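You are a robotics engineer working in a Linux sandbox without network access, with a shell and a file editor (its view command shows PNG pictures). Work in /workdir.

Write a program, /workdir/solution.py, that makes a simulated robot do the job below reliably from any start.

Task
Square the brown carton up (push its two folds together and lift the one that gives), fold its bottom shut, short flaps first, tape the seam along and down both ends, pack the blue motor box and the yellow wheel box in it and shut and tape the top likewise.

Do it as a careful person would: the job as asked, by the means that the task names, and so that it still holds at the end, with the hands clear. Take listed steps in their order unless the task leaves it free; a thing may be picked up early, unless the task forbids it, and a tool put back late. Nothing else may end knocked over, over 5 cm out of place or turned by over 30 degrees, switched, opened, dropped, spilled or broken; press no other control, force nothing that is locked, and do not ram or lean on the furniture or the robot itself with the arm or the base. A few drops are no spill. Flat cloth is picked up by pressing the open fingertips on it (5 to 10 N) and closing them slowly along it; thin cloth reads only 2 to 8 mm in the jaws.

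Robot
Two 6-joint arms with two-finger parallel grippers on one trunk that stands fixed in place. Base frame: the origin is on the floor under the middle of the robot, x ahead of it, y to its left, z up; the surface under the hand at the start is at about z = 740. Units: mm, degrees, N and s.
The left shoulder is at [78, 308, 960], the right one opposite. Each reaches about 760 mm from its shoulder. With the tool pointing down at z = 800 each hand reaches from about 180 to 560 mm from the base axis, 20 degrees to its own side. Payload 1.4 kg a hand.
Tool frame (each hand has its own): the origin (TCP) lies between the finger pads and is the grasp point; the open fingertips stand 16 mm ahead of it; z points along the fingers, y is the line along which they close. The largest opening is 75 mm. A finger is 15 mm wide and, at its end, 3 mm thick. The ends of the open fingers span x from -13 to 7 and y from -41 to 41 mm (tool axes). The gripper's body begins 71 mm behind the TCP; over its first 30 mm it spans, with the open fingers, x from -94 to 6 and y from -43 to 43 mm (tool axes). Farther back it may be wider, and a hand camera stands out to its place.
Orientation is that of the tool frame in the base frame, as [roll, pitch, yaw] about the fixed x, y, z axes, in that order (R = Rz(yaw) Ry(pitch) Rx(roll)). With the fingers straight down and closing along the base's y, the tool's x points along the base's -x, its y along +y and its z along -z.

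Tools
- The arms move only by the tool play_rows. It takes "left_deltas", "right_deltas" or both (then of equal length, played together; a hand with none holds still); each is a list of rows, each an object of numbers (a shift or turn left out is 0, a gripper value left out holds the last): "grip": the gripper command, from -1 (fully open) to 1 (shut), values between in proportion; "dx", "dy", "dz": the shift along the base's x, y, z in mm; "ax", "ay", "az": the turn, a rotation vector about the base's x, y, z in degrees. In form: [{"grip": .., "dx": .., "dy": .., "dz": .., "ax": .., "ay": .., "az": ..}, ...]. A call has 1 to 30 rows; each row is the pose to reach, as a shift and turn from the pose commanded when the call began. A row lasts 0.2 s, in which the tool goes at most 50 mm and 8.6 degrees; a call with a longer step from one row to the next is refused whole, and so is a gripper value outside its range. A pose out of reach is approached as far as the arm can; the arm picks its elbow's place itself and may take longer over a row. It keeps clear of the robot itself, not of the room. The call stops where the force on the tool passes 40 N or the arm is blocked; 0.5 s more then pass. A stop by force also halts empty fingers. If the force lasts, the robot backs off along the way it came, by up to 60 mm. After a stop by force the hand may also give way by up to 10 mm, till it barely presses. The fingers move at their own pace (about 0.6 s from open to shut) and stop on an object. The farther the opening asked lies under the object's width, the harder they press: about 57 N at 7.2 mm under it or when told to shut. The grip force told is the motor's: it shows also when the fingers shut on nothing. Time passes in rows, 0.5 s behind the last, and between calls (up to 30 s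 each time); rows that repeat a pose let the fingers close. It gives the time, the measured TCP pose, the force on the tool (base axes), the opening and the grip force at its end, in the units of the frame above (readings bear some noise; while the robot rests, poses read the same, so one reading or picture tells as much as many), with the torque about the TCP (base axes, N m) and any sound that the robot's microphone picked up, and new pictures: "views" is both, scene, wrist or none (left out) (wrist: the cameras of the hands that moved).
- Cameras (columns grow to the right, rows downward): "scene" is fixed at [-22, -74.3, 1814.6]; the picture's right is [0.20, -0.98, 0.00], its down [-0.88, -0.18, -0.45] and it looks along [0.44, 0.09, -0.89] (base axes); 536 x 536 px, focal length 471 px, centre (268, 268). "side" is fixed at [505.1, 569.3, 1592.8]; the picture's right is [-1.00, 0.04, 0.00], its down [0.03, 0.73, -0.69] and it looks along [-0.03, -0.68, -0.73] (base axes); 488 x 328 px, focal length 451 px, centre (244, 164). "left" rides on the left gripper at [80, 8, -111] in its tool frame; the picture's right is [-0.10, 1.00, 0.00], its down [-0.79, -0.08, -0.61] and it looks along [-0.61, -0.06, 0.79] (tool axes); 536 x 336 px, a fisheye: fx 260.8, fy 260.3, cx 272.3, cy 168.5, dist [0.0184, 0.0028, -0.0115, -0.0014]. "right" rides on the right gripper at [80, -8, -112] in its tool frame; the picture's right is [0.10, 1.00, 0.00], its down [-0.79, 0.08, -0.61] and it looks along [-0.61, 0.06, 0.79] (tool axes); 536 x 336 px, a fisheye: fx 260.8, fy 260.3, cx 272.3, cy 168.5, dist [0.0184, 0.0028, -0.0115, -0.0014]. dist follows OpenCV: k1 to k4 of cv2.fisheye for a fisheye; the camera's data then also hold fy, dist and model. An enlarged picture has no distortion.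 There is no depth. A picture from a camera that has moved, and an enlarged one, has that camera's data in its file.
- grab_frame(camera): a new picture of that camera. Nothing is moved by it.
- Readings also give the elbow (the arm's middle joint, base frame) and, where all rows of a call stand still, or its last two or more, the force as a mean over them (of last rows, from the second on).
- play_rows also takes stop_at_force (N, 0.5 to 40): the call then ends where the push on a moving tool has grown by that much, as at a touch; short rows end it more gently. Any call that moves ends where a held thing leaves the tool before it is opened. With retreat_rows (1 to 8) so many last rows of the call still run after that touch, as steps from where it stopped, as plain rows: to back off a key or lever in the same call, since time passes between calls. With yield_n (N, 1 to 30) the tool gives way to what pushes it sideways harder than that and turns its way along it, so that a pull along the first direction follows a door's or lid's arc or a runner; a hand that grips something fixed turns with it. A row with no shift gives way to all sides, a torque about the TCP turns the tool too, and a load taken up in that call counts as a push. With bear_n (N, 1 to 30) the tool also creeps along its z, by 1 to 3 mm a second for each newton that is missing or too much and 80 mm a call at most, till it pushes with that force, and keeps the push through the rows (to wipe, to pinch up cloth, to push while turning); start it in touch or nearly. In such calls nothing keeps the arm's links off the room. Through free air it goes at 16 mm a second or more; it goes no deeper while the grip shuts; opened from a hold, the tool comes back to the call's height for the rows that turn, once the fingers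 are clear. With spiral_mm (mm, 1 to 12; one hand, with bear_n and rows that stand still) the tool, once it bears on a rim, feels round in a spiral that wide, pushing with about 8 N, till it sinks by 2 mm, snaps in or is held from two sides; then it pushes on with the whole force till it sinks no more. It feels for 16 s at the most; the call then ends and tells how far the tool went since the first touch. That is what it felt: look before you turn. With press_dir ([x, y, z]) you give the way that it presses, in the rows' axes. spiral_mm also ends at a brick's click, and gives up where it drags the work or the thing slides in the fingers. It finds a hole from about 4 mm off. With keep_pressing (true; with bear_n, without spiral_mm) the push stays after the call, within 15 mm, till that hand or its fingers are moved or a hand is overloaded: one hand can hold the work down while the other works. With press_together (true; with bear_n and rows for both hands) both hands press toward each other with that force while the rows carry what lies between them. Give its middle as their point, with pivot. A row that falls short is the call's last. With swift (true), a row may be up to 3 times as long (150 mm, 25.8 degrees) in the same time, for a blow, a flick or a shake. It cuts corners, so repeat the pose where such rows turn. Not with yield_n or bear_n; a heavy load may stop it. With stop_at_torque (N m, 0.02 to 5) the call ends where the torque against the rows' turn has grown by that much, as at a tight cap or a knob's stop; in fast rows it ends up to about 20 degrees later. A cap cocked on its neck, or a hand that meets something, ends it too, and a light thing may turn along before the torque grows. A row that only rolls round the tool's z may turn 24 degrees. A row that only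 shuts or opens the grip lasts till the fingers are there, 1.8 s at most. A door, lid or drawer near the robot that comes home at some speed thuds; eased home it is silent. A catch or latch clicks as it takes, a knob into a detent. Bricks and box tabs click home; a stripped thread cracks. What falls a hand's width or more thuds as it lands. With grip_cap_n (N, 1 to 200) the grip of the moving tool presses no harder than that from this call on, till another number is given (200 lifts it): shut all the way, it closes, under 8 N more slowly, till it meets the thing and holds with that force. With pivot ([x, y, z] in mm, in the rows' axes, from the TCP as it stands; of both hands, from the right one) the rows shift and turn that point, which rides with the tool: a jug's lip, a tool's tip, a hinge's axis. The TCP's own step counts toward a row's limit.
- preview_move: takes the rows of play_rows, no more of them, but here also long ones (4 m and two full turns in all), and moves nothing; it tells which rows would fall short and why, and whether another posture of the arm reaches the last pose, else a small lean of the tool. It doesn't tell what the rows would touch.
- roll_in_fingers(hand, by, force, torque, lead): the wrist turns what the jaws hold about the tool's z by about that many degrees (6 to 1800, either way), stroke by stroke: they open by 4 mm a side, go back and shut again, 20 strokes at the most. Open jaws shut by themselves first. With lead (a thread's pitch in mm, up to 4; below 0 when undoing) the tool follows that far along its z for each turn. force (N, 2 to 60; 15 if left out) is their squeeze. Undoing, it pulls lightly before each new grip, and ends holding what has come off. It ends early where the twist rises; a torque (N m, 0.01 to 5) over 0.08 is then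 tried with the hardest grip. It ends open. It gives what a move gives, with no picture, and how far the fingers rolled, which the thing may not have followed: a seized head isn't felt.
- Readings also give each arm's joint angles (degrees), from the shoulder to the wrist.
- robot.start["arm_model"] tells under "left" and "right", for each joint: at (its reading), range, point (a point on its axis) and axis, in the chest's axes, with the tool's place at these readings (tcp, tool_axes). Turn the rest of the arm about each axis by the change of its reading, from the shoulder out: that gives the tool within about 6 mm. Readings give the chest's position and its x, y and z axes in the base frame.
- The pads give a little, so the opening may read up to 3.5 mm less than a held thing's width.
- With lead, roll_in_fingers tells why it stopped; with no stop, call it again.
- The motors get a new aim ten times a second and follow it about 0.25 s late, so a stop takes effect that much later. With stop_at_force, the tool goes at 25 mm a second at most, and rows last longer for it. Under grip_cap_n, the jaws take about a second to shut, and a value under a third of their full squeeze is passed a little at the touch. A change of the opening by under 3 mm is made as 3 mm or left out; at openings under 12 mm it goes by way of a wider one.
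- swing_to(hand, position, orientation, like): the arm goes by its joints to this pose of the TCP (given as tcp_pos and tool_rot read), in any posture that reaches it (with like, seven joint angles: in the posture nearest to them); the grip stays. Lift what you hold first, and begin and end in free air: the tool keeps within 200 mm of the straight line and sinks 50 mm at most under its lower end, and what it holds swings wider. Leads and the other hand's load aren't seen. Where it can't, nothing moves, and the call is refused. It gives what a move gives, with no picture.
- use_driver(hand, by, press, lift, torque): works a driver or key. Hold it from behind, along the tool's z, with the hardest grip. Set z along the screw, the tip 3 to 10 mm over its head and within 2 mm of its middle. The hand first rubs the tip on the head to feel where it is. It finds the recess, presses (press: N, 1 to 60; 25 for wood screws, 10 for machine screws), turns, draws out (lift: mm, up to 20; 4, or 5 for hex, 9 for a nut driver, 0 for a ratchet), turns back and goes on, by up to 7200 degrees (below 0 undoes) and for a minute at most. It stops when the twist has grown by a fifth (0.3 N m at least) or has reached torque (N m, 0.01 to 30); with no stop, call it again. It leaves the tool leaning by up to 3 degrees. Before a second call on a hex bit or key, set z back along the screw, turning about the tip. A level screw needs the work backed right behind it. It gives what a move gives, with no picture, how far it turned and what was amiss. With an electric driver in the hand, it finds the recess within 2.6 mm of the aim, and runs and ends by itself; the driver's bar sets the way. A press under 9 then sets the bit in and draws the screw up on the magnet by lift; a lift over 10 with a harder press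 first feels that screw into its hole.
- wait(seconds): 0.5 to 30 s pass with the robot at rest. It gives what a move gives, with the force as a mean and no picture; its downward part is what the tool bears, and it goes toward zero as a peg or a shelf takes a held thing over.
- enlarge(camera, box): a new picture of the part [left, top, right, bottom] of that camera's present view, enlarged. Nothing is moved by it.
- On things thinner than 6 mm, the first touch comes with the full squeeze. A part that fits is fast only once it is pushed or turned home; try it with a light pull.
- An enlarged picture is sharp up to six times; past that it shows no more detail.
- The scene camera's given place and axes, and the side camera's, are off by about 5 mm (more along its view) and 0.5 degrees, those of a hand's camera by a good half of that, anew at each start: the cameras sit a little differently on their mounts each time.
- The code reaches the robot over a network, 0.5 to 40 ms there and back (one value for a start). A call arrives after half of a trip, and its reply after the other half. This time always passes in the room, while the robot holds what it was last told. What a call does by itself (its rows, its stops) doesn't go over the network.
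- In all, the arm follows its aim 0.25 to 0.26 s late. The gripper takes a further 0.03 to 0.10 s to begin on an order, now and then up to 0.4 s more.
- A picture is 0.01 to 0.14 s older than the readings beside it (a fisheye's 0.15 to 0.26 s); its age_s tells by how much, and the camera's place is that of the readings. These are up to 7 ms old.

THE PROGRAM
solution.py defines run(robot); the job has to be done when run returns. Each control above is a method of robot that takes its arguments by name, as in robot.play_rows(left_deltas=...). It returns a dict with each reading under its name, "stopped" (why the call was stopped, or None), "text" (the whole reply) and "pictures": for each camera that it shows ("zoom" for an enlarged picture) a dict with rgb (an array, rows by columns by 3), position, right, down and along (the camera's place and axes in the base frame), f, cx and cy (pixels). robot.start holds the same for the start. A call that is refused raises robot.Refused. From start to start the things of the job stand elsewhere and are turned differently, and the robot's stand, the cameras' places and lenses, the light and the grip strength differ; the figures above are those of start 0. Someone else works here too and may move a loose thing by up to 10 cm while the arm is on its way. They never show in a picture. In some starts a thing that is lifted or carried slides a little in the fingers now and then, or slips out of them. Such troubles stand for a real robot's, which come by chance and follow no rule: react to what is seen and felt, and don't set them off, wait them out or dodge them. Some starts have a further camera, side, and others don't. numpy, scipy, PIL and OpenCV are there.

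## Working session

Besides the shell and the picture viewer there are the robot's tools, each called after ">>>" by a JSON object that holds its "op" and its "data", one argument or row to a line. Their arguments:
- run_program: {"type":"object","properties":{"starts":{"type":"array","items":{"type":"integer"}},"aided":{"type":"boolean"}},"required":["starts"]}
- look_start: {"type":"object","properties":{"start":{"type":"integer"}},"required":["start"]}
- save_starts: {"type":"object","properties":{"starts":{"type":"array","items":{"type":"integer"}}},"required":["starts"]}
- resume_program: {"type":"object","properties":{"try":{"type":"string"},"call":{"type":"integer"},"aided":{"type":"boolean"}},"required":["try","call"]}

Start 0 reads:
t: 0.0
left_tcp_pos: [285.9, 426.7, 961.3]
left_tool_rot: [179.7, -0.2, -179.8]
left_contact_force: [-1.0, 0.9, 0.4]
left_torque: [0.02, 0.01, -0.01]
left_width: 74.9
left_gripper_force: 0.0
left_joint angles: [-25.0, 5.9, 0.0, 102.6, 71.5, 90.4, -24.8]
left_elbow: [102.8, 320.0, 1223.0]
right_tcp_pos: [229.9, -492.8, 993.6]
right_tool_rot: [-179.6, 0.0, 179.9]
right_contact_force: [-0.2, -0.2, 0.2]
right_torque: [-0.02, 0.0, -0.02]
right_width: 74.9
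right_gripper_force: 0.1
right_joint angles: [-41.8, 3.2, 0.0, 98.2, 78.3, 90.3, -41.7]
right_elbow: [85.8, -323.0, 1224.2]
chest position: [0.1, 0.1, 959.9]
chest axes: [[1.0, 0.0, 0.0], [0.0, 1.0, 0.0], [0.0, 0.0, 1.0]]
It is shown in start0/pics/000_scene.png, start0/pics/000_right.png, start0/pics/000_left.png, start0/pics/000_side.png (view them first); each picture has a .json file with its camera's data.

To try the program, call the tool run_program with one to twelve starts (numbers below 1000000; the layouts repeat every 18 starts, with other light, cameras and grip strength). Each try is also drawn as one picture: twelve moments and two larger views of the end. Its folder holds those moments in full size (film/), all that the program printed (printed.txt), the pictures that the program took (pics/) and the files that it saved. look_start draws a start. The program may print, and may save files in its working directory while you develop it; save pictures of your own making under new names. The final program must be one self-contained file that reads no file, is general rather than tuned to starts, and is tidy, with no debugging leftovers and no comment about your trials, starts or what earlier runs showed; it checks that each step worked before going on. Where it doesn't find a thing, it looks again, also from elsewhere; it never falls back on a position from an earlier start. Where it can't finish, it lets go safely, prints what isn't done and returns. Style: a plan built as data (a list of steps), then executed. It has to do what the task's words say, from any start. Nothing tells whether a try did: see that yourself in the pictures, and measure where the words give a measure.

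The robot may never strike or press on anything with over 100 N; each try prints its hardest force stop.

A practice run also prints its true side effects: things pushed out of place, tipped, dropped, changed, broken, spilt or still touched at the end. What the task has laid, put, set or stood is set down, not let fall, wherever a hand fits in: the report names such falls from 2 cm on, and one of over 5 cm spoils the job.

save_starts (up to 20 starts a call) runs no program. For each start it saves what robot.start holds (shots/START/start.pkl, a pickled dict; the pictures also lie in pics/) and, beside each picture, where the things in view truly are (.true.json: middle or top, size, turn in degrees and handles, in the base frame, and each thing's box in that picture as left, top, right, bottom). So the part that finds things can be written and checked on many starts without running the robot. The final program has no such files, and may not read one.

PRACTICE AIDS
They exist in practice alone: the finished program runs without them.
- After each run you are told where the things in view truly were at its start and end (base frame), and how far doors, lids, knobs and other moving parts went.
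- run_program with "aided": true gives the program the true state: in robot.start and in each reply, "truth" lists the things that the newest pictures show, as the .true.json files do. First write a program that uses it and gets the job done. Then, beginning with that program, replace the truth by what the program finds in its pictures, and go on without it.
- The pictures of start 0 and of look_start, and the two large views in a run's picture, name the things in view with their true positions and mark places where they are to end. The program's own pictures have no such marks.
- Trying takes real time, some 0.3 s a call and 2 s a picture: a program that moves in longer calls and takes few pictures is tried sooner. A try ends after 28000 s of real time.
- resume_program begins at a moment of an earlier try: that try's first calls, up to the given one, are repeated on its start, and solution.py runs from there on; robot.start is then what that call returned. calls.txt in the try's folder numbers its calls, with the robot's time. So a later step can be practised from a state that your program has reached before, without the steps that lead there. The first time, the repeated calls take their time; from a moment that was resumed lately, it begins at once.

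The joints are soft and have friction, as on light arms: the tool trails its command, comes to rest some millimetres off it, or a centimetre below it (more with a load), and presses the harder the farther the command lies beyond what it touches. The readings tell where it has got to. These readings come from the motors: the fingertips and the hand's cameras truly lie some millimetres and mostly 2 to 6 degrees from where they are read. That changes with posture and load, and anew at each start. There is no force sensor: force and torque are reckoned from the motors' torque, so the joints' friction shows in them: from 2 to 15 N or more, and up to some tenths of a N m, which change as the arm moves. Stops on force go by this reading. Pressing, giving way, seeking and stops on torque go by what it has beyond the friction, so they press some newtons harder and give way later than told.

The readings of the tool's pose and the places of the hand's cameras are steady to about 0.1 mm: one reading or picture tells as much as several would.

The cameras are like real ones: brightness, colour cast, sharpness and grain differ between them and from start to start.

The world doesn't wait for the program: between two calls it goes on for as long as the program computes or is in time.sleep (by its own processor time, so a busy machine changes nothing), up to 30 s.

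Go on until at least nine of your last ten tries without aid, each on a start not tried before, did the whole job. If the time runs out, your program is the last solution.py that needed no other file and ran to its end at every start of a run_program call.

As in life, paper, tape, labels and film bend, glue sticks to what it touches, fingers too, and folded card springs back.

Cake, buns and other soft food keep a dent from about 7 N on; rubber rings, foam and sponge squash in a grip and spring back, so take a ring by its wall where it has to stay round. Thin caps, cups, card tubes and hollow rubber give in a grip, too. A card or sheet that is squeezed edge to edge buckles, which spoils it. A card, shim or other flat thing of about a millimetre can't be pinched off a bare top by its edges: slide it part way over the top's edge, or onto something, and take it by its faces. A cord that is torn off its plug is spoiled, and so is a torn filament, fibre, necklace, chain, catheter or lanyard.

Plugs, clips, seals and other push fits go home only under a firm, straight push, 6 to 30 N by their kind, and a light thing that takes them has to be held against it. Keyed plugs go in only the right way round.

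```bash
cd /workdir; ls -laR . | head -100; nproc; free -g; python3 -V
```

```text
.:
total 16
drwxr-xr-x  4 agent agent 4096 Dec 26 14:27 .
drwxr-xr-x 22 root  root  4096 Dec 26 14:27 ..
drwxr-xr-x  2 agent agent 4096 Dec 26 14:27 pics
drwxr-xr-x  3 agent agent 4096 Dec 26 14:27 start0

./pics:
total 8
drwxr-xr-x 2 agent agent 4096 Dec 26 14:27 .
drwxr-xr-x 4 agent agent 4096 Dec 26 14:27 ..

./start0:
total 12
drwxr-xr-x 3 agent agent 4096 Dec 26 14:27 .
drwxr-xr-x 4 agent agent 4096 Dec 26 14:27 ..
drwxr-xr-x 2 agent agent 4096 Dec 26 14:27 pics

./start0/pics:
total 1168
drwxr-xr-x 2 agent agent   4096 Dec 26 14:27 .
drwxr-xr-x 3 agent agent   4096 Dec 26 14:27 ..
-rw-r--r-- 1 agent agent    274 Jan  1  1970 000_left.json
-rw-r--r-- 1 agent agent 289409 Jan  1  1970 000_left.png
-rw-r--r-- 1 agent agent    275 Jan  1  1970 000_right.json
-rw-r--r-- 1 agent agent 252285 Jan  1  1970 000_right.png
-rw-r--r-- 1 agent agent    194 Jan  1  1970 000_scene.json
-rw-r--r-- 1 agent agent 392450 Jan  1  1970 000_scene.png
-rw-r--r-- 1 agent agent    195 Jan  1  1970 000_side.json
-rw-r--r-- 1 agent agent 231284 Jan  1  1970 000_side.png
2
               total        used        free      shared  buff/cache   available
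Mem:               3           0           3           0           0           3
Swap:              0           0           0
Python 3.13.15
```

View /workdir/start0/pics/000_scene.png

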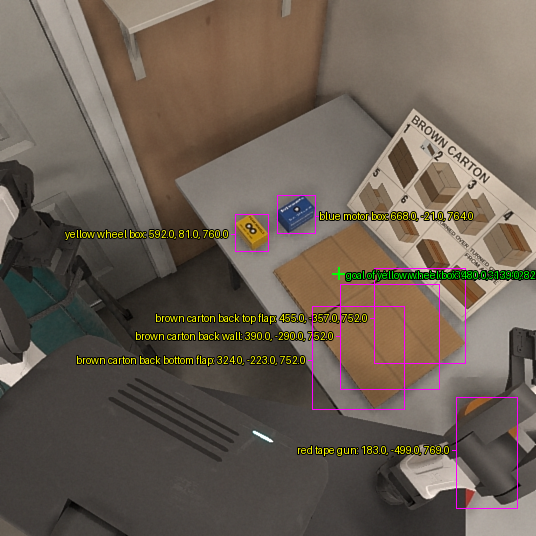

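View /workdir/start0/pics/000_side.png

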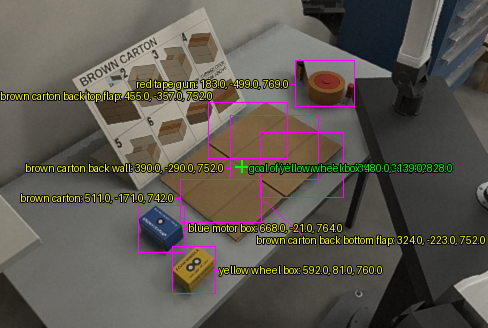

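View /workdir/start0/pics/000_left.png

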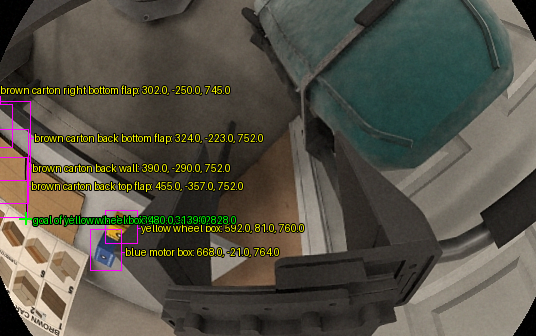

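View /workdir/start0/pics/000_right.png

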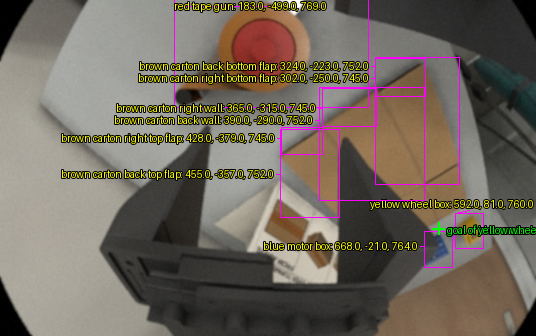

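>>> {"op": "save_starts", "data": {
  "starts": [0,1,2,3,4,5,6,7,8,9,10,11,12,13,14,15,16,17]
}}

```text
shots/0: start.pkl, pics/000_scene.true.json, pics/000_right.true.json, pics/000_left.true.json, pics/000_side.true.json
shots/1: start.pkl, pics/000_scene.true.json, pics/000_right.true.json, pics/000_left.true.json, pics/000_side.true.json
shots/2: start.pkl, pics/000_scene.true.json, pics/000_right.true.json, pics/000_left.true.json, pics/000_side.true.json
shots/3: start.pkl, pics/000_scene.true.json, pics/000_right.true.json, pics/000_left.true.json, pics/000_side.true.json
shots/4: start.pkl, pics/000_scene.true.json, pics/000_right.true.json, pics/000_left.true.json, pics/000_side.true.json
shots/5: start.pkl, pics/000_scene.true.json, pics/000_right.true.json, pics/000_left.true.json, pics/000_side.true.json
shots/6: start.pkl, pics/000_scene.true.json, pics/000_right.true.json, pics/000_left.true.json, pics/000_side.true.json
shots/7: start.pkl, pics/000_scene.true.json, pics/000_right.true.json, pics/000_left.true.json, pics/000_side.true.json
shots/8: start.pkl, pics/000_scene.true.json, pics/000_right.true.json, pics/000_left.true.json, pics/000_side.true.json
shots/9: start.pkl, pics/000_scene.true.json, pics/000_right.true.json, pics/000_left.true.json, pics/000_side.true.json
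shots/10: start.pkl, pics/000_scene.true.json, pics/000_right.true.json, pics/000_left.true.json, pics/000_side.true.json
shots/11: start.pkl, pics/000_scene.true.json, pics/000_right.true.json, pics/000_left.true.json, pics/000_side.true.json
shots/12: start.pkl, pics/000_scene.true.json, pics/000_right.true.json, pics/000_left.true.json, pics/000_side.true.json
shots/13: start.pkl, pics/000_scene.true.json, pics/000_right.true.json, pics/000_left.true.json, pics/000_side.true.json
shots/14: start.pkl, pics/000_scene.true.json, pics/000_right.true.json, pics/000_left.true.json, pics/000_side.true.json
shots/15: start.pkl, pics/000_scene.true.json, pics/000_right.true.json, pics/000_left.true.json, pics/000_side.true.json
shots/16: start.pkl, pics/000_scene.true.json, pics/000_right.true.json, pics/000_left.true.json, pics/000_side.true.json
shots/17: start.pkl, pics/000_scene.true.json, pics/000_right.true.json, pics/000_left.true.json, pics/000_side.true.json
```

```bash
cd /workdir; cat start0/pics/*.json; pip list 2>/dev/null | head -50
```

```text
{"position": [205.7, 434.2, 1073.7], "right": [0.0944, 0.9955, 0.0049], "down": [0.7895, -0.0778, 0.6088], "along": [0.6065, -0.0536, -0.7934], "f": 260.8, "cx": 272.3, "cy": 168.5, "fy": 260.3, "dist": [0.0184, 0.0028, -0.0115, -0.0014], "model": "fisheye", "age_s": 0.201}{"position": [151.0, -500.2, 1104.4], "right": [-0.0953, 0.9954, -0.0079], "down": [0.7876, 0.0803, 0.6109], "along": [0.6087, 0.0519, -0.7917], "f": 260.8, "cx": 272.3, "cy": 168.5, "fy": 260.3, "dist": [0.0184, 0.0028, -0.0115, -0.0014], "model": "fisheye", "age_s": 0.172}{"position": [-22.0, -74.3, 1814.6], "right": [0.1973, -0.9803, 0.0], "down": [-0.8761, -0.1763, -0.4488], "along": [0.44, 0.0885, -0.8936], "f": 471.3, "cx": 268.0, "cy": 268.0, "age_s":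 0.045}{"position": [505.1, 569.3, 1592.8], "right": [-0.9991, 0.043, 0.0], "down": [0.0313, 0.7276, -0.6853], "along": [-0.0295, -0.6846, -0.7283], "f": 450.6, "cx": 244.0, "cy": 164.0, "age_s": 0.033}
```

```bash
cd /workdir; ls shots/0 shots/0/pics; cat shots/0/pics/000_scene.true.json; echo; cat shots/0/pics/000_side.true.json; echo; python3 -c "
import pickle
s=pickle.load(open('shots/0/start.pkl','rb'))
for k,v in s.items():
    if k=='pictures':
        for c,p in v.items(): print(c,{kk:(vv.shape if kk=='rgb' else vv) for kk,vv in p.items()})
    else: print(k,':',v)
"; python3 -c "import numpy,scipy,cv2,PIL; print(numpy.__version__,scipy.__version__,cv2.__version__,PIL.__version__)"; python3 -c "import matplotlib" ; which gcc g++ cc
```

```text
shots/0:
pics
start.pkl

shots/0/pics:
000_left.json
000_left.png
000_left.true.json
000_right.json
000_right.png
000_right.true.json
000_scene.json
000_scene.png
000_scene.true.json
000_side.json
000_side.png
000_side.true.json
{"time_s": 0.0, "things": [{"name": "brown carton", "centre": [511.0, -171.0, 742.0], "size": [240.0, 101.0, 4.0], "yaw": -136.0, "tilt": 0, "foot_top_z": [740.0, 743.0]}, {"name": "blue motor box", "centre": [668.0, -21.0, 764.0], "size": [85.0, 52.0, 48.0], "yaw": -43.0, "tilt": 0, "foot_top_z": [740.0, 788.0], "box": [277, 195, 315, 233]}, {"name": "brown carton inside", "top": [480.0, -139.0, 828.0], "size": [228.0, 158.0], "yaw": -136.0}, {"name": "yellow wheel box", "centre": [592.0, 81.0, 760.0], "size": [75.0, 50.0, 40.0], "yaw": -133.0, "tilt": 0, "foot_top_z": [740.0, 780.0], "box": [235, 214, 268, 251]}, {"name": "red tape gun", "centre": [183.0, -499.0, 769.0], "size": [307.0, 125.0, 58.0], "yaw": -27.0, "tilt": 0, "foot_top_z": [740.0, 798.0], "handles": [[91.0, -472.0, 769.0]], "box":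 [456, 397, 517, 508]}, {"name": "brown carton right wall", "centre": [365.0, -315.0, 745.0], "moves": "turns", "axis": [-0.7, 0.71, 0.0], "pivot": [425.0, -255.0, 743.0], "now": 2.0, "shut_open": [90.0, 0.0]}, {"name": "brown carton right top flap", "centre": [428.0, -379.0, 745.0], "handles": [[452.0, -404.0, 745.0]], "moves": "turns", "axis": [-0.71, -0.7, 0.03], "pivot": [397.0, -348.0, 745.0], "now": -0.0, "shut_open": [90.0, 0.0]}, {"name": "brown carton back wall", "centre": [390.0, -290.0, 752.0], "moves": "turns", "axis": [-0.7, 0.71, 0.0], "pivot": [304.0, -374.0, 750.0], "now": 178.0, "shut_open": [90.0, 0.0], "box": [340, 284, 439, 389]}, {"name": "brown carton right bottom flap", "centre": [302.0, -250.0, 745.0], "handles": [[297.0, -206.0, 744.0]], "moves": "turns", "axis": [0.71, 0.7, -0.03], "pivot": [332.0, -281.0, 745.0], "now": -0.0, "shut_open": [90.0, 0.0]}, {"name": "brown carton back top flap", "centre": [455.0, -357.0, 752.0], "handles": [[480.0, -382.0, 752.0]], "moves": "turns", "axis": [0.71, 0.7, 0.0], "pivot": [425.0, -326.0, 752.0], "now": 0.0, "shut_open": [90.0, 0.0], "box": [374, 268, 465, 363]}, {"name": "brown carton back bottom flap", "centre": [324.0, -223.0, 752.0], "handles": [[272.0, -225.0, 752.0]], "moves": "turns", "axis": [-0.71, -0.7, 0.0], "pivot": [354.0, -254.0, 752.0], "now": 0.0, "shut_open": [90.0, 0.0], "box": [312, 306, 404, 409]}]}
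{"time_s": 0.0, "things": [{"name": "brown carton", "centre": [511.0, -171.0, 742.0], "size": [240.0, 101.0, 4.0], "yaw": -136.0, "tilt": 0, "foot_top_z": [740.0, 743.0], "box": [180, 179, 261, 222]}, {"name": "blue motor box", "centre": [668.0, -21.0, 764.0], "size": [85.0, 52.0, 48.0], "yaw": -43.0, "tilt": 0, "foot_top_z": [740.0, 788.0], "box": [138, 205, 184, 252]}, {"name": "brown carton inside", "top": [480.0, -139.0, 828.0], "size": [228.0, 158.0], "yaw": -136.0}, {"name": "yellow wheel box", "centre": [592.0, 81.0, 760.0], "size": [75.0, 50.0, 40.0], "yaw": -133.0, "tilt": 0, "foot_top_z": [740.0, 780.0], "box": [172, 246, 215, 293]}, {"name": "red tape gun", "centre": [183.0, -499.0, 769.0], "size": [307.0, 125.0, 58.0], "yaw": -27.0, "tilt": 0, "foot_top_z": [740.0, 798.0], "handles": [[91.0, -472.0, 769.0]], "box": [295, 60, 354, 106]}, {"name": "brown carton right wall", "centre": [365.0, -315.0, 745.0], "moves": "turns", "axis": [-0.7, 0.71, 0.0], "pivot": [425.0, -255.0, 743.0], "now": 2.0, "shut_open": [90.0, 0.0]}, {"name": "brown carton right top flap", "centre": [428.0, -379.0, 745.0], "handles": [[452.0, -404.0, 745.0]], "moves": "turns", "axis": [-0.71, -0.7, 0.03], "pivot": [397.0, -348.0, 745.0], "now": -0.0, "shut_open": [90.0, 0.0]}, {"name": "brown carton back wall", "centre": [390.0, -290.0, 752.0], "moves": "turns", "axis": [-0.7, 0.71, 0.0], "pivot": [304.0, -374.0, 750.0], "now": 178.0, "shut_open": [90.0, 0.0], "box": [230, 115, 318, 179]}, {"name": "brown carton right bottom flap", "centre": [302.0, -250.0, 745.0], "handles": [[297.0, -206.0, 744.0]], "moves": "turns", "axis": [0.71, 0.7, -0.03], "pivot": [332.0, -281.0, 745.0], "now": -0.0, "shut_open": [90.0, 0.0]}, {"name": "brown carton back top flap", "centre": [455.0, -357.0, 752.0],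 "handles": [[480.0, -382.0, 752.0]], "moves": "turns", "axis": [0.71, 0.7, 0.0], "pivot": [425.0, -326.0, 752.0], "now": 0.0, "shut_open": [90.0, 0.0], "box": [208, 102, 287, 158]}, {"name": "brown carton back bottom flap", "centre": [324.0, -223.0, 752.0], "handles": [[272.0, -225.0, 752.0]], "moves": "turns", "axis": [-0.71, -0.7, 0.0], "pivot": [354.0, -254.0, 752.0], "now": 0.0, "shut_open": [90.0, 0.0], "box": [260, 132, 343, 197]}]}
stopped : None
text : t: 0.0
left_tcp_pos: [285.9, 426.7, 961.3]
left_tool_rot: [179.7, -0.2, -179.8]
left_contact_force: [-1.0, 0.9, 0.4]
left_torque: [0.02, 0.01, -0.01]
left_width: 74.9
left_gripper_force: 0.0
left_joint angles: [-25.0, 5.9, 0.0, 102.6, 71.5, 90.4, -24.8]
left_elbow: [102.8, 320.0, 1223.0]
right_tcp_pos: [229.9, -492.8, 993.6]
right_tool_rot: [-179.6, 0.0, 179.9]
right_contact_force: [-0.2, -0.2, 0.2]
right_torque: [-0.02, 0.0, -0.02]
right_width: 74.9
right_gripper_force: 0.1
right_joint angles: [-41.8, 3.2, 0.0, 98.2, 78.3, 90.3, -41.7]
right_elbow: [85.8, -323.0, 1224.2]
chest position: [0.1, 0.1, 959.9]
chest axes: [[1.0, 0.0, 0.0], [0.0, 1.0, 0.0], [0.0, 0.0, 1.0]]
t : 0.0
left_tcp_pos : [285.9, 426.7, 961.3]
left_tool_rot : [179.7, -0.2, -179.8]
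left_contact_force : [-1.0, 0.9, 0.4]
left_torque : [0.02, 0.01, -0.01]
left_width : 74.9
left_gripper_force : 0.0
left_joint angles : [-25.0, 5.9, 0.0, 102.6, 71.5, 90.4, -24.8]
left_elbow : [102.8, 320.0, 1223.0]
right_tcp_pos : [229.9, -492.8, 993.6]
right_tool_rot : [-179.6, 0.0, 179.9]
right_contact_force : [-0.2, -0.2, 0.2]
right_torque : [-0.02, 0.0, -0.02]
right_width : 74.9
right_gripper_force : 0.1
right_joint angles : [-41.8, 3.2, 0.0, 98.2, 78.3, 90.3, -41.7]
right_elbow : [85.8, -323.0, 1224.2]
chest position : [0.1, 0.1, 959.9]
chest axes : [[1.0, 0.0, 0.0], [0.0, 1.0, 0.0], [0.0, 0.0, 1.0]]
scene {'position': array([ -22. ,  -74.3, 1814.6]), 'right': array([ 0.1973, -0.9803,  0.    ]), 'down': array([-0.8761, -0.1763, -0.4488]), 'along': array([ 0.44  ,  0.0885, -0.8936]), 'f': 471.3, 'cx': 268.0, 'cy': 268.0, 'age_s': 0.045, 'rgb': (536, 536, 3)}
right {'position': array([ 151. , -500.2, 1104.4]), 'right': array([-0.0953,  0.9954, -0.0079]), 'down': array([0.7876, 0.0803, 0.6109]), 'along': array([ 0.6087,  0.0519, -0.7917]), 'f': 260.8, 'cx': 272.3, 'cy': 168.5, 'fy': 260.3, 'dist': array([ 0.0184,  0.0028, -0.0115, -0.0014]), 'model': 'fisheye', 'age_s': 0.172, 'rgb': (336, 536, 3)}
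left {'position': array([ 205.7,  434.2, 1073.7]), 'right': array([0.0944, 0.9955, 0.0049]), 'down': array([ 0.7895, -0.0778,  0.6088]), 'along': array([ 0.6065, -0.0536, -0.7934]), 'f': 260.8, 'cx': 272.3, 'cy': 168.5, 'fy': 260.3, 'dist': array([ 0.0184,  0.0028, -0.0115, -0.0014]), 'model': 'fisheye', 'age_s': 0.201, 'rgb': (336, 536, 3)}
side {'position': array([ 505.1,  569.3, 1592.8]), 'right': array([-0.9991,  0.043 ,  0.    ]), 'down': array([ 0.0313,  0.7276, -0.6853]), 'along': array([-0.0295, -0.6846, -0.7283]), 'f': 450.6, 'cx': 244.0, 'cy': 164.0, 'age_s': 0.033, 'rgb': (328, 488, 3)}
arm_model : {'left': {'at': [-24.96, 5.91, 0.0, 102.62, 71.51, 90.38, -24.78], 'range': [[-148.0, 173.0], [-88.0, 118.0], [0.0, 0.0], [2.0, 175.0], [-88.0, 88.0], [2.0, 178.0], [-118.0, 118.0]], 'point': [[60.0, 300.0, -40.9], [78.1, 308.4, 0.0], [78.1, 308.4, 0.0], [102.8, 319.9, 262.6], [330.7, 425.9, 241.6], [366.5, 442.6, 167.6], [330.5, 426.1, 132.3]], 'axis': [[0.0, 0.0, -1.0], [-0.4219, 0.9066, 0.0], [0.0, 0.0, 0.0], [-0.4219, 0.9066, 0.0], [-0.4219, 0.9066, 0.0], [0.9066, 0.4219, -0.0008], [0.0036, -0.0057, 1.0]], 'slides': [False, False, False, False, False, False, False], 'tcp': [286.0, 426.8, 1.5], 'tool_axes': [[-1.0, -0.003, 0.0035], [-0.003, 1.0, 0.0058], [-0.0036, 0.0057, -1.0]]}, 'right': {'at': [-41.83, 3.23, 0.0, 98.2, 78.31, 90.34, -41.69], 'range': [[-148.0, 173.0], [-88.0, 118.0], [0.0, 0.0], [2.0, 175.0], [-88.0, 88.0], [2.0, 178.0], [-118.0, 118.0]], 'point': [[60.0, -300.0, -40.9], [74.9, -313.3, 0.0], [74.9, -313.3, 0.0], [86.0, -323.2, 263.6], [273.8, -491.3, 273.8], [303.5, -517.9, 200.0], [274.0, -491.8, 164.5]], 'axis': [[0.0, 0.0, 1.0], [0.6669, 0.7451, 0.0], [0.0, 0.0, 0.0], [0.6669, 0.7451, 0.0], [0.6669, 0.7451, 0.0], [-0.7451, 0.6669, -0.0045],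 [-0.0007, -0.0074, -1.0]], 'slides': [False, False, False, False, False, False, False], 'tcp': [229.9, -492.7, 33.6], 'tool_axes': [[-1.0, 0.0024, 0.0006], [0.0024, 1.0, -0.0074], [-0.0007, -0.0074, -1.0]]}}
2.3.5 1.16.1 4.12.0 12.3.0Traceback (most recent call last):
  File "<string>", line 1, in <module>
    import matplotlib
ModuleNotFoundError: No module named 'matplotlib'
which: no gcc in (/usr/local/sbin:/usr/local/bin:/usr/sbin:/usr/bin:/sbin:/bin)
which: no g++ in (/usr/local/sbin:/usr/local/bin:/usr/sbin:/usr/bin:/sbin:/bin)
which: no cc in (/usr/local/sbin:/usr/local/bin:/usr/sbin:/usr/bin:/sbin:/bin)
```

```bash
cd /workdir; mkdir -p dev v; cat > dev/sheet.py <<'E'
import pickle,numpy as np,cv2,json
from PIL import Image
ims=[]
for i in range(18):
    s=pickle.load(open(f'shots/{i}/start.pkl','rb'))
    im=s['pictures']['scene']['rgb'].copy()
    im=cv2.resize(im,(400,400),interpolation=cv2.INTER_AREA)
    cv2.putText(im,str(i),(5,25),0,1,(255,255,0),2)
    ims.append(im)
    T={}
    for c in s['pictures']:
        for t in json.load(open(f'shots/{i}/pics/000_{c}.true.json'))['things']: T[t['name']]=t
    print(i,list(s['pictures']),s['pictures']['scene']['rgb'].shape,s['pictures']['scene']['position'],s['pictures']['scene']['f'])
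    for n in ['brown carton','brown carton inside','blue motor box','yellow wheel box','red tape gun']:
        t=T.get(n)
        if t: print('   ',n,t.get('centre',t.get('top')),t['size'],t['yaw'],t.get('handles',''))
for k in range(2):
    Image.fromarray(np.vstack([np.hstack(ims[k*9+r*3:k*9+r*3+3]) for r in range(3)])).save(f'v/sheet{k}.png')
E
python3 dev/sheet.py
```

```text
0 ['scene', 'right', 'left', 'side'] (536, 536, 3) [ -22.   -74.3 1814.6] 471.3
    brown carton [511.0, -171.0, 742.0] [240.0, 101.0, 4.0] -136.0 
    brown carton inside [480.0, -139.0, 828.0] [228.0, 158.0] -136.0 
    blue motor box [668.0, -21.0, 764.0] [85.0, 52.0, 48.0] -43.0 
    yellow wheel box [592.0, 81.0, 760.0] [75.0, 50.0, 40.0] -133.0 
    red tape gun [183.0, -499.0, 769.0] [307.0, 125.0, 58.0] -27.0 [[91.0, -472.0, 769.0]]
1 ['scene', 'right', 'left', 'side'] (536, 536, 3) [ 446.4  154.8 1811.6] 736.3
    brown carton [507.0, -263.0, 742.0] [240.0, 101.0, 4.0] -132.0 
    brown carton inside [474.0, -233.0, 828.0] [228.0, 158.0] -132.0 
    blue motor box [625.0, -92.0, 764.0] [85.0, 52.0, 48.0] -8.0 
    yellow wheel box [694.0, 45.0, 760.0] [75.0, 50.0, 40.0] 60.0 
2 ['scene', 'right', 'left', 'side'] (536, 536, 3) [ 283.5  223.3 1795.6] 709.7
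    brown carton [340.0, -203.0, 742.0] [240.0, 101.0, 4.0] -133.0 
    brown carton inside [307.0, -173.0, 828.0] [228.0, 158.0] -133.0 
    blue motor box [653.0, -31.0, 764.0] [85.0, 52.0, 48.0] 40.0 
    yellow wheel box [446.0, -22.0, 760.0] [75.0, 50.0, 40.0] 86.0 
    red tape gun [110.0, -522.0, 769.0] [307.0, 125.0, 58.0] -55.0 [[42.0, -455.0, 769.0]]
3 ['scene', 'right', 'left', 'side'] (536, 536, 3) [ 146.5 -166.5 1745.7] 558.6
    brown carton [383.0, 92.0, 742.0] [240.0, 101.0, 4.0] -109.0 
    brown carton inside [341.0, 107.0, 828.0] [228.0, 158.0] -109.0 
    blue motor box [518.0, 289.0, 764.0] [85.0, 52.0, 48.0] 74.0 
    yellow wheel box [270.0, 397.0, 760.0] [75.0, 50.0, 40.0] 15.0 
    red tape gun [401.0, -357.0, 769.0] [307.0, 125.0, 58.0] 24.0 [[323.0, -411.0, 769.0]]
4 ['scene', 'right', 'left', 'side'] (536, 536, 3) [  36.6   57.9 1819.4] 591.3
    brown carton [260.0, 2.0, 742.0] [240.0, 101.0, 4.0] -67.0 
    brown carton inside [219.0, -15.0, 828.0] [228.0, 158.0] -67.0 
    blue motor box [407.0, 360.0, 764.0] [85.0, 52.0, 48.0] -66.0 
    yellow wheel box [312.0, 227.0, 760.0] [75.0, 50.0, 40.0] -31.0 
    red tape gun [371.0, -413.0, 769.0] [307.0, 125.0, 58.0] 11.0 [[283.0, -448.0, 769.0]]
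5 ['scene', 'right', 'left', 'side'] (536, 536, 3) [ 443.7  449.5 2078.6] 736.3
    brown carton [435.0, -173.0, 742.0] [240.0, 101.0, 4.0] -135.0 
    brown carton inside [403.0, -142.0, 828.0] [228.0, 158.0] -135.0 
    blue motor box [675.0, 42.0, 764.0] [85.0, 52.0, 48.0] 145.0 
    yellow wheel box [694.0, -146.0, 760.0] [75.0, 50.0, 40.0] -107.0 
    red tape gun [147.0, -495.0, 769.0] [307.0, 125.0, 58.0] -35.0 [[61.0, -456.0, 769.0]]
6 ['scene', 'right', 'left', 'side'] (536, 536, 3) [ 464.3  166.  1822.1] 736.3
    brown carton [506.0, -244.0, 742.0] [240.0, 101.0, 4.0] -135.0 
    brown carton inside [474.0, -212.0, 828.0] [228.0, 158.0] -135.0 
    blue motor box [684.0, -140.0, 764.0] [85.0, 52.0, 48.0] -2.0 
    yellow wheel box [595.0, -11.0, 760.0] [75.0, 50.0, 40.0] -154.0 
    red tape gun [218.0, -566.0, 769.0] [307.0, 125.0, 58.0] -35.0 [[131.0, -526.0, 769.0]]
7 ['scene', 'right', 'left', 'side'] (536, 536, 3) [ 214.5  -34.  1846.4] 479.0
    brown carton inside [456.0, 68.0, 828.0] [228.0, 158.0] -86.0 
    blue motor box [584.0, 368.0, 764.0] [85.0, 52.0, 48.0] -155.0 
    yellow wheel box [373.0, 344.0, 760.0] [75.0, 50.0, 40.0] -115.0 
    red tape gun [499.0, -362.0, 769.0] [307.0, 125.0, 58.0] 10.0 [[410.0, -395.0, 769.0]]
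8 ['scene', 'right', 'left', 'side'] (536, 536, 3) [ 339.   155.  1805.4] 736.3
    brown carton [400.0, -209.0, 742.0] [240.0, 101.0, 4.0] -135.0 
    brown carton inside [368.0, -177.0, 828.0] [228.0, 158.0] -135.0 
    blue motor box [642.0, -71.0, 764.0] [85.0, 52.0, 48.0] -25.0 
    yellow wheel box [535.0, -119.0, 760.0] [75.0, 50.0, 40.0] -45.0 
    red tape gun [112.0, -530.0, 769.0] [307.0, 125.0, 58.0] -35.0 [[25.0, -491.0, 769.0]]
9 ['scene', 'right', 'left', 'side'] (536, 536, 3) [  84.    88.4 1861.8] 501.9
    brown carton inside [385.0, 85.0, 828.0] [228.0, 158.0] -90.0 
    blue motor box [545.0, 365.0, 764.0] [85.0, 52.0, 48.0] -132.0 
    yellow wheel box [311.0, 380.0, 760.0] [75.0, 50.0, 40.0] 75.0 
    red tape gun [454.0, -346.0, 769.0] [307.0, 125.0, 58.0] 10.0 [[365.0, -379.0, 769.0]]
10 ['scene', 'right', 'left', 'side'] (536, 536, 3) [  92.5  262.  1760.3] 736.3
    brown carton [329.0, -138.0, 742.0] [240.0, 101.0, 4.0] -135.0 
    brown carton inside [297.0, -106.0, 828.0] [228.0, 158.0] -135.0 
    blue motor box [629.0, -71.0, 764.0] [85.0, 52.0, 48.0] -54.0 
    yellow wheel box [393.0, 88.0, 760.0] [75.0, 50.0, 40.0] 136.0 
    red tape gun [41.0, -460.0, 769.0] [307.0, 125.0, 58.0] -35.0 [[-46.0, -420.0, 769.0]]
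11 ['scene', 'right', 'left', 'side'] (536, 536, 3) [ 352.8  458.2 2077.1] 736.3
    brown carton [285.0, -114.0, 742.0] [240.0, 101.0, 4.0] -130.0 
    brown carton inside [251.0, -86.0, 828.0] [228.0, 158.0] -130.0 
    blue motor box [506.0, 4.0, 764.0] [85.0, 52.0, 48.0] -145.0 
    yellow wheel box [434.0, 81.0, 760.0] [75.0, 50.0, 40.0] -8.0 
12 ['scene', 'right', 'left', 'side'] (536, 536, 3) [ 240.1  267.2 1764.8] 713.2
    brown carton [329.0, -138.0, 742.0] [240.0, 101.0, 4.0] -135.0 
    brown carton inside [297.0, -106.0, 828.0] [228.0, 158.0] -135.0 
    blue motor box [595.0, 54.0, 764.0] [85.0, 52.0, 48.0] -35.0 
    yellow wheel box [549.0, -30.0, 760.0] [75.0, 50.0, 40.0] -58.0 
    red tape gun [41.0, -460.0, 769.0] [307.0, 125.0, 58.0] -35.0 [[-46.0, -420.0, 769.0]]
13 ['scene', 'right', 'left', 'side'] (536, 536, 3) [  67.3  196.9 1839.8] 522.2
    brown carton [351.0, 121.0, 742.0] [240.0, 101.0, 4.0] -82.0 
    brown carton inside [307.0, 114.0, 828.0] [228.0, 158.0] -82.0 
    blue motor box [336.0, 425.0, 764.0] [85.0, 52.0, 48.0] 148.0 
    yellow wheel box [579.0, 337.0, 760.0] [75.0, 50.0, 40.0] -21.0 
    red tape gun [480.0, -366.0, 769.0] [307.0, 125.0, 58.0] 34.0 [[412.0, -433.0, 769.0]]
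14 ['scene', 'right', 'left', 'side'] (536, 536, 3) [ 280.1  249.9 1771. ] 707.3
    brown carton [293.0, -173.0, 742.0] [240.0, 101.0, 4.0] -135.0 
    brown carton inside [262.0, -142.0, 828.0] [228.0, 158.0] -135.0 
    blue motor box [461.0, -76.0, 764.0] [85.0, 52.0, 48.0] 36.0 
    yellow wheel box [556.0, 36.0, 760.0] [75.0, 50.0, 40.0] 117.0 
    red tape gun [6.0, -495.0, 769.0] [307.0, 125.0, 58.0] -35.0 [[-81.0, -456.0, 769.0]]
15 ['scene', 'right', 'left', 'side'] (536, 536, 3) [ 356.7  187.6 1853.9] 702.1
    brown carton inside [439.0, -106.0, 828.0] [228.0, 158.0] -135.0 
    blue motor box [746.0, -37.0, 764.0] [85.0, 52.0, 48.0] -169.0 
    yellow wheel box [548.0, 136.0, 760.0] [75.0, 50.0, 40.0] 106.0 
    red tape gun [182.0, -460.0, 769.0] [307.0, 125.0, 58.0] -35.0 [[96.0, -420.0, 769.0]]
16 ['scene', 'right', 'left', 'side'] (536, 536, 3) [ 440.7  147.9 1875. ] 652.8
    brown carton inside [445.0, -31.0, 828.0] [228.0, 158.0] -119.0 
    blue motor box [709.0, -88.0, 764.0] [85.0, 52.0, 48.0] 30.0 
    yellow wheel box [697.0, 83.0, 760.0] [75.0, 50.0, 40.0] -89.0 
    red tape gun [248.0, -452.0, 769.0] [307.0, 125.0, 58.0] -18.0 [[154.0, -439.0, 769.0]]
17 ['scene', 'right', 'left', 'side'] (536, 536, 3) [  51.9  278.7 1758.1] 588.4
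    brown carton [355.0, 100.0, 742.0] [240.0, 101.0, 4.0] -92.0 
    brown carton inside [311.0, 102.0, 828.0] [228.0, 158.0] -92.0 
    blue motor box [532.0, 264.0, 764.0] [85.0, 52.0, 48.0] -93.0 
    yellow wheel box [556.0, 453.0, 760.0] [75.0, 50.0, 40.0] -66.0 
```

View /workdir/v/sheet0.png

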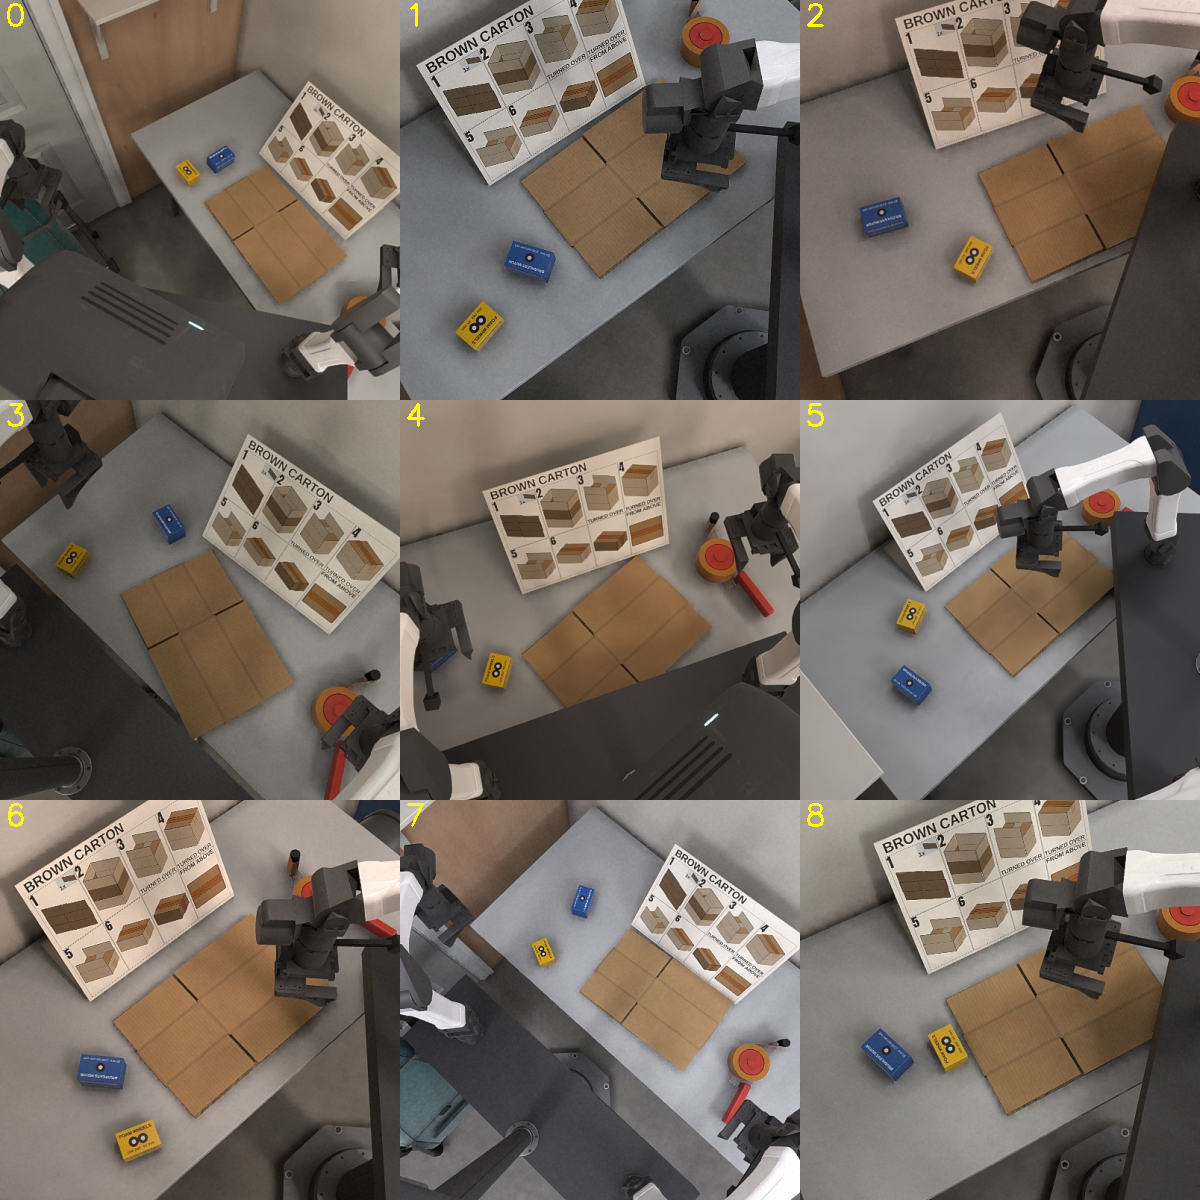

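View /workdir/v/sheet1.png

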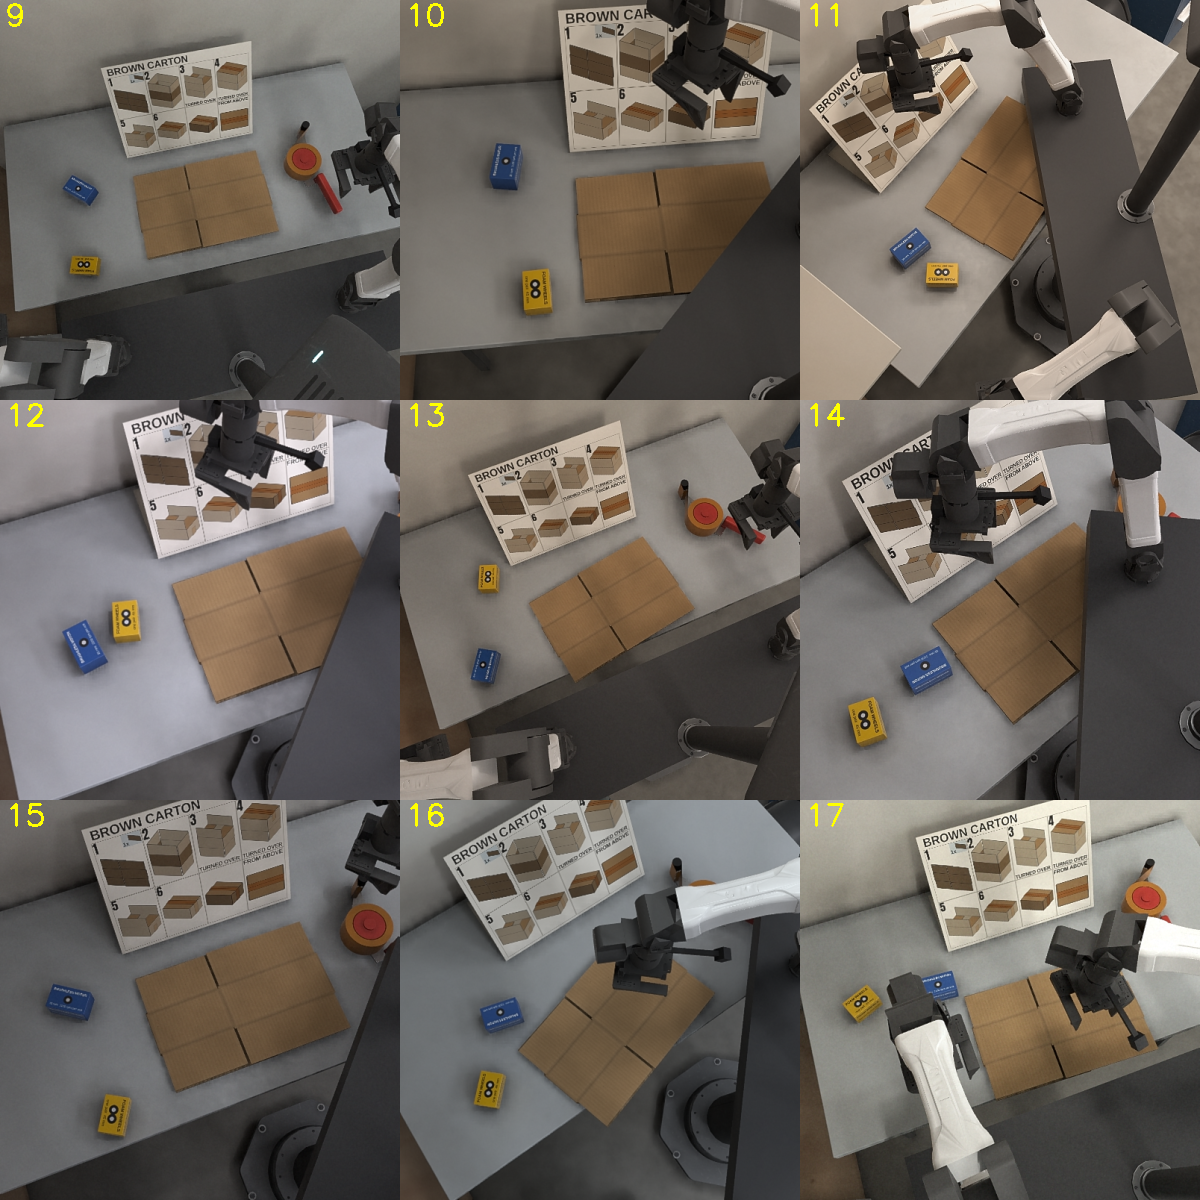

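```bash
cd /workdir; cat > solution.py <<'E'
import numpy as np, json
from PIL import Image
def run(robot):
    s=robot.start
    print(json.dumps(s['truth']))
    def z(cam,box,name):
        r=robot.enlarge(camera=cam,box=box)
        p=r['pictures']['zoom']
        print(name,p['rgb'].shape,{k:v for k,v in p.items() if k!='rgb'})
        Image.fromarray(p['rgb']).save(name+'.png')
        return r
    z('scene',[130,50,250,170],'b1')
    z('scene',[230,50,350,170],'b2')
    z('scene',[140,110,260,230],'b3')
    r=z('scene',[230,100,350,220],'b4')
    print(r['text'])
    z('scene',[350,150,490,290],'gun')
    z('scene',[170,170,380,380],'carton')
    r=robot.grab_frame(camera='side')
    print(r['text'], r.keys())
    print(dir(robot))
E
```

```text
(no output)
```

>>> {"op": "run_program", "data": {
  "starts": [9],
  "aided": true
}}

```text
start 9: the program ran to its end; ended at 1 s after 7 calls; force stops 0; side effects: none; picture: runs/002_start9/film.png
truly, at the start (base frame, mm): blue motor box middle [545.0, 365.0, 764.0], turned -132.0 degrees; brown carton inside top [385.0, 85.0, 828.0], turned -90.0 degrees; yellow wheel box middle [311.0, 380.0, 760.0], turned 75.0 degrees; red tape gun middle [454.0, -346.0, 769.0], turned 10.0 degrees; brown carton right bottom flap middle [340.0, -120.0, 745.0], turned to -0.0 degrees (shut 90.0, open 0.0); brown carton right wall middle [430.0, -120.0, 745.0], turned to 2.0 degrees (shut 90.0, open 0.0); brown carton back bottom flap middle [336.0, -85.0, 752.0], turned to 0.0 degrees (shut 90.0, open 0.0); brown carton back wall middle [430.0, -85.0, 752.0], turned to 178.0 degrees (shut 90.0, open 0.0); brown carton right top flap middle [520.0, -120.0, 745.0], turned to -0.0 degrees (shut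 90.0, open 0.0); brown carton back top flap middle [524.0, -85.0, 752.0], turned to 0.0 degrees (shut 90.0, open 0.0)
truly, at the end (base frame, mm): brown carton middle [430.0, 85.0, 742.0], turned -90.0 degrees; blue motor box middle [545.0, 365.0, 764.0], turned -132.0 degrees; brown carton inside top [385.0, 85.0, 828.0], turned -90.0 degrees; yellow wheel box middle [311.0, 380.0, 760.0], turned 75.0 degrees; red tape gun middle [454.0, -346.0, 769.0], turned 10.0 degrees; brown carton right bottom flap middle [340.0, -120.0, 745.0], turned to -0.0 degrees (shut 90.0, open 0.0); brown carton right wall middle [430.0, -120.0, 745.0], turned to 2.0 degrees (shut 90.0, open 0.0); brown carton back bottom flap middle [336.0, -85.0, 752.0], turned to 0.0 degrees (shut 90.0, open 0.0); brown carton back wall middle [430.0, -85.0, 752.0], turned to 178.0 degrees (shut 90.0, open 0.0); brown carton right top flap middle [520.0, -120.0, 745.0], turned to -0.0 degrees (shut 90.0, open 0.0); brown carton back top flap middle [524.0, -85.0, 752.0], turned to 0.0 degrees (shut 90.0, open 0.0)
truly, parts that move: brown carton right bottom flap turns from 90 (shut) to 0 (open) degrees: -0 at the start, -0 to -0 on the way, -0 at the end; brown carton right wall turns from 90 (shut) to 0 (open) degrees: 2 at the start, 2 to 2 on the way, 2 at the end; brown carton back bottom flap turns from 90 (shut) to 0 (open) degrees: 0 at the start, 0 to 0 on the way, 0 at the end; brown carton back wall turns from 90 (shut) to 0 (open) degrees: 178 at the start, 178 to 178 on the way, 178 at the end; brown carton right top flap turns from 90 (shut) to 0 (open) degrees: -0 at the start, -0 to -0 on the way, -0 at the end; brown carton back top flap turns from 90 (shut) to 0 (open) degrees: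 0 at the start, 0 to 0 on the way, 0 at the end
 "centre": [520.0, -120.0, 745.0], "handles": [[555.0, -120.0, 745.0]], "moves": "turns", "axis": [0.0, -1.0, 0.03], "pivot": [477.0, -120.0, 745.0], "now": -0.0, "shut_open": [90.0, 0.0]}, {"name": "brown carton back top flap", "centre": [524.0, -85.0, 752.0], "handles": [[559.0, -85.0, 752.0]], "moves": "turns", "axis": [0.0, 1.0, 0.0], "pivot": [481.0, -85.0, 752.0], "now": 0.0, "shut_open": [90.0, 0.0]}]
b1 (536, 536, 3) {'position': array([  84. ,   88.4, 1861.8]), 'right': array([-0.2149, -0.9766,  0.    ]), 'down': array([-0.9279,  0.2041, -0.3121]), 'along': array([ 0.3048, -0.0671, -0.95  ]), 'f': 2241.8, 'cx': 616.4, 'cy': 973.7, 'age_s': 0.044}
b2 (536, 536, 3) {'position': array([  84. ,   88.4, 1861.8]), 'right': array([-0.2149, -0.9766,  0.    ]), 'down': array([-0.9279,  0.2041, -0.3121]), 'along': array([ 0.3048, -0.0671, -0.95  ]), 'f': 2241.8, 'cx': 169.7, 'cy': 973.7, 'age_s': 0.051}
b3 (536, 536, 3) {'position': array([  84. ,   88.4, 1861.8]), 'right': array([-0.2149, -0.9766,  0.    ]), 'down': array([-0.9279,  0.2041, -0.3121]), 'along': array([ 0.3048, -0.0671, -0.95  ]), 'f': 2241.8, 'cx': 571.7, 'cy': 705.7, 'age_s': 0.058}
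b4 (536, 536, 3) {'position': array([  84. ,   88.4, 1861.8]), 'right': array([-0.2149, -0.9766,  0.    ]), 'down': array([-0.9279,  0.2041, -0.3121]), 'along': array([ 0.3048, -0.0671, -0.95  ]), 'f': 2241.8, 'cx': 169.7, 'cy': 750.4, 'age_s': 0.064}
4.47 times; it has an f, cx and cy of its own
gun (536, 536, 3) {'position': array([  84. ,   88.4, 1861.8]), 'right': array([-0.2149, -0.9766,  0.    ]), 'down': array([-0.9279,  0.2041, -0.3121]), 'along': array([ 0.3048, -0.0671, -0.95  ]), 'f': 1921.5, 'cx': -313.9, 'cy': 451.8, 'age_s': 0.081}
carton (536, 536, 3) {'position': array([  84. ,   88.4, 1861.8]), 'right': array([-0.2149, -0.9766,  0.    ]), 'down': array([-0.9279,  0.2041, -0.3121]), 'along': array([ 0.3048, -0.0671, -0.95  ]), 'f': 1281.0, 'cx': 250.1, 'cy': 250.1, 'age_s': 0.098}
taken dict_keys(['stopped', 'text', 'taken', 'truth', 'pictures'])
['Refused', '__class__', '__delattr__', '__dict__', '__dir__', '__doc__', '__eq__', '__firstlineno__', '__format__', '__ge__', '__getattr__', '__getattribute__', '__getstate__', '__gt__', '__hash__', '__init__', '__init_subclass__', '__le__', '__lt__', '__module__', '__ne__', '__new__', '__reduce__', '__reduce_ex__', '__repr__', '__setattr__', '__sizeof__', '__static_attributes__', '__str__', '__subclasshook__', '__weakref__', '_answer', '_n', 'start']
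```

```bash
cd /workdir; ls runs runs/002_start9 runs/002_start9/*/; cat runs/002_start9/calls.txt; python3 -c "
from PIL import Image; import numpy as np,glob
d='runs/002_start9/'
f=lambda n: np.array(Image.open(glob.glob(d+'**/'+n+'.png',recursive=True)[0]).convert('RGB'))
Image.fromarray(np.vstack([np.hstack([f('b1'),f('b2'),f('gun')]),np.hstack([f('b3'),f('b4'),f('carton')])])).save('v/a.png')"
```

```text
runs:
002_start9

runs/002_start9:
b1.png
b2.png
b3.png
b4.png
calls.txt
carton.png
film
film.png
gun.png
pics
printed.txt
solution.py

runs/002_start9/film/:
00_0s.png
01_0s.png
02_0s.png
03_0s.png
04_0s.png
05_0s.png
06_1s.png
07_1s.png
08_1s.png
09_1s.png
10_1s.png
11_1s.png

runs/002_start9/pics/:
000_left.json
000_left.png
000_right.json
000_right.png
000_scene.json
000_scene.png
000_side.json
000_side.png
001_zoom.json
001_zoom.png
002_zoom.json
002_zoom.png
003_zoom.json
003_zoom.png
004_zoom.json
004_zoom.png
005_zoom.json
005_zoom.png
006_zoom.json
006_zoom.png
007_side.json
007_side.png
1 0.0 s enlarge
2 0.2 s enlarge
3 0.3 s enlarge
4 0.4 s enlarge
5 0.6 s enlarge
6 0.7 s enlarge
7 0.9 s grab_frame
```

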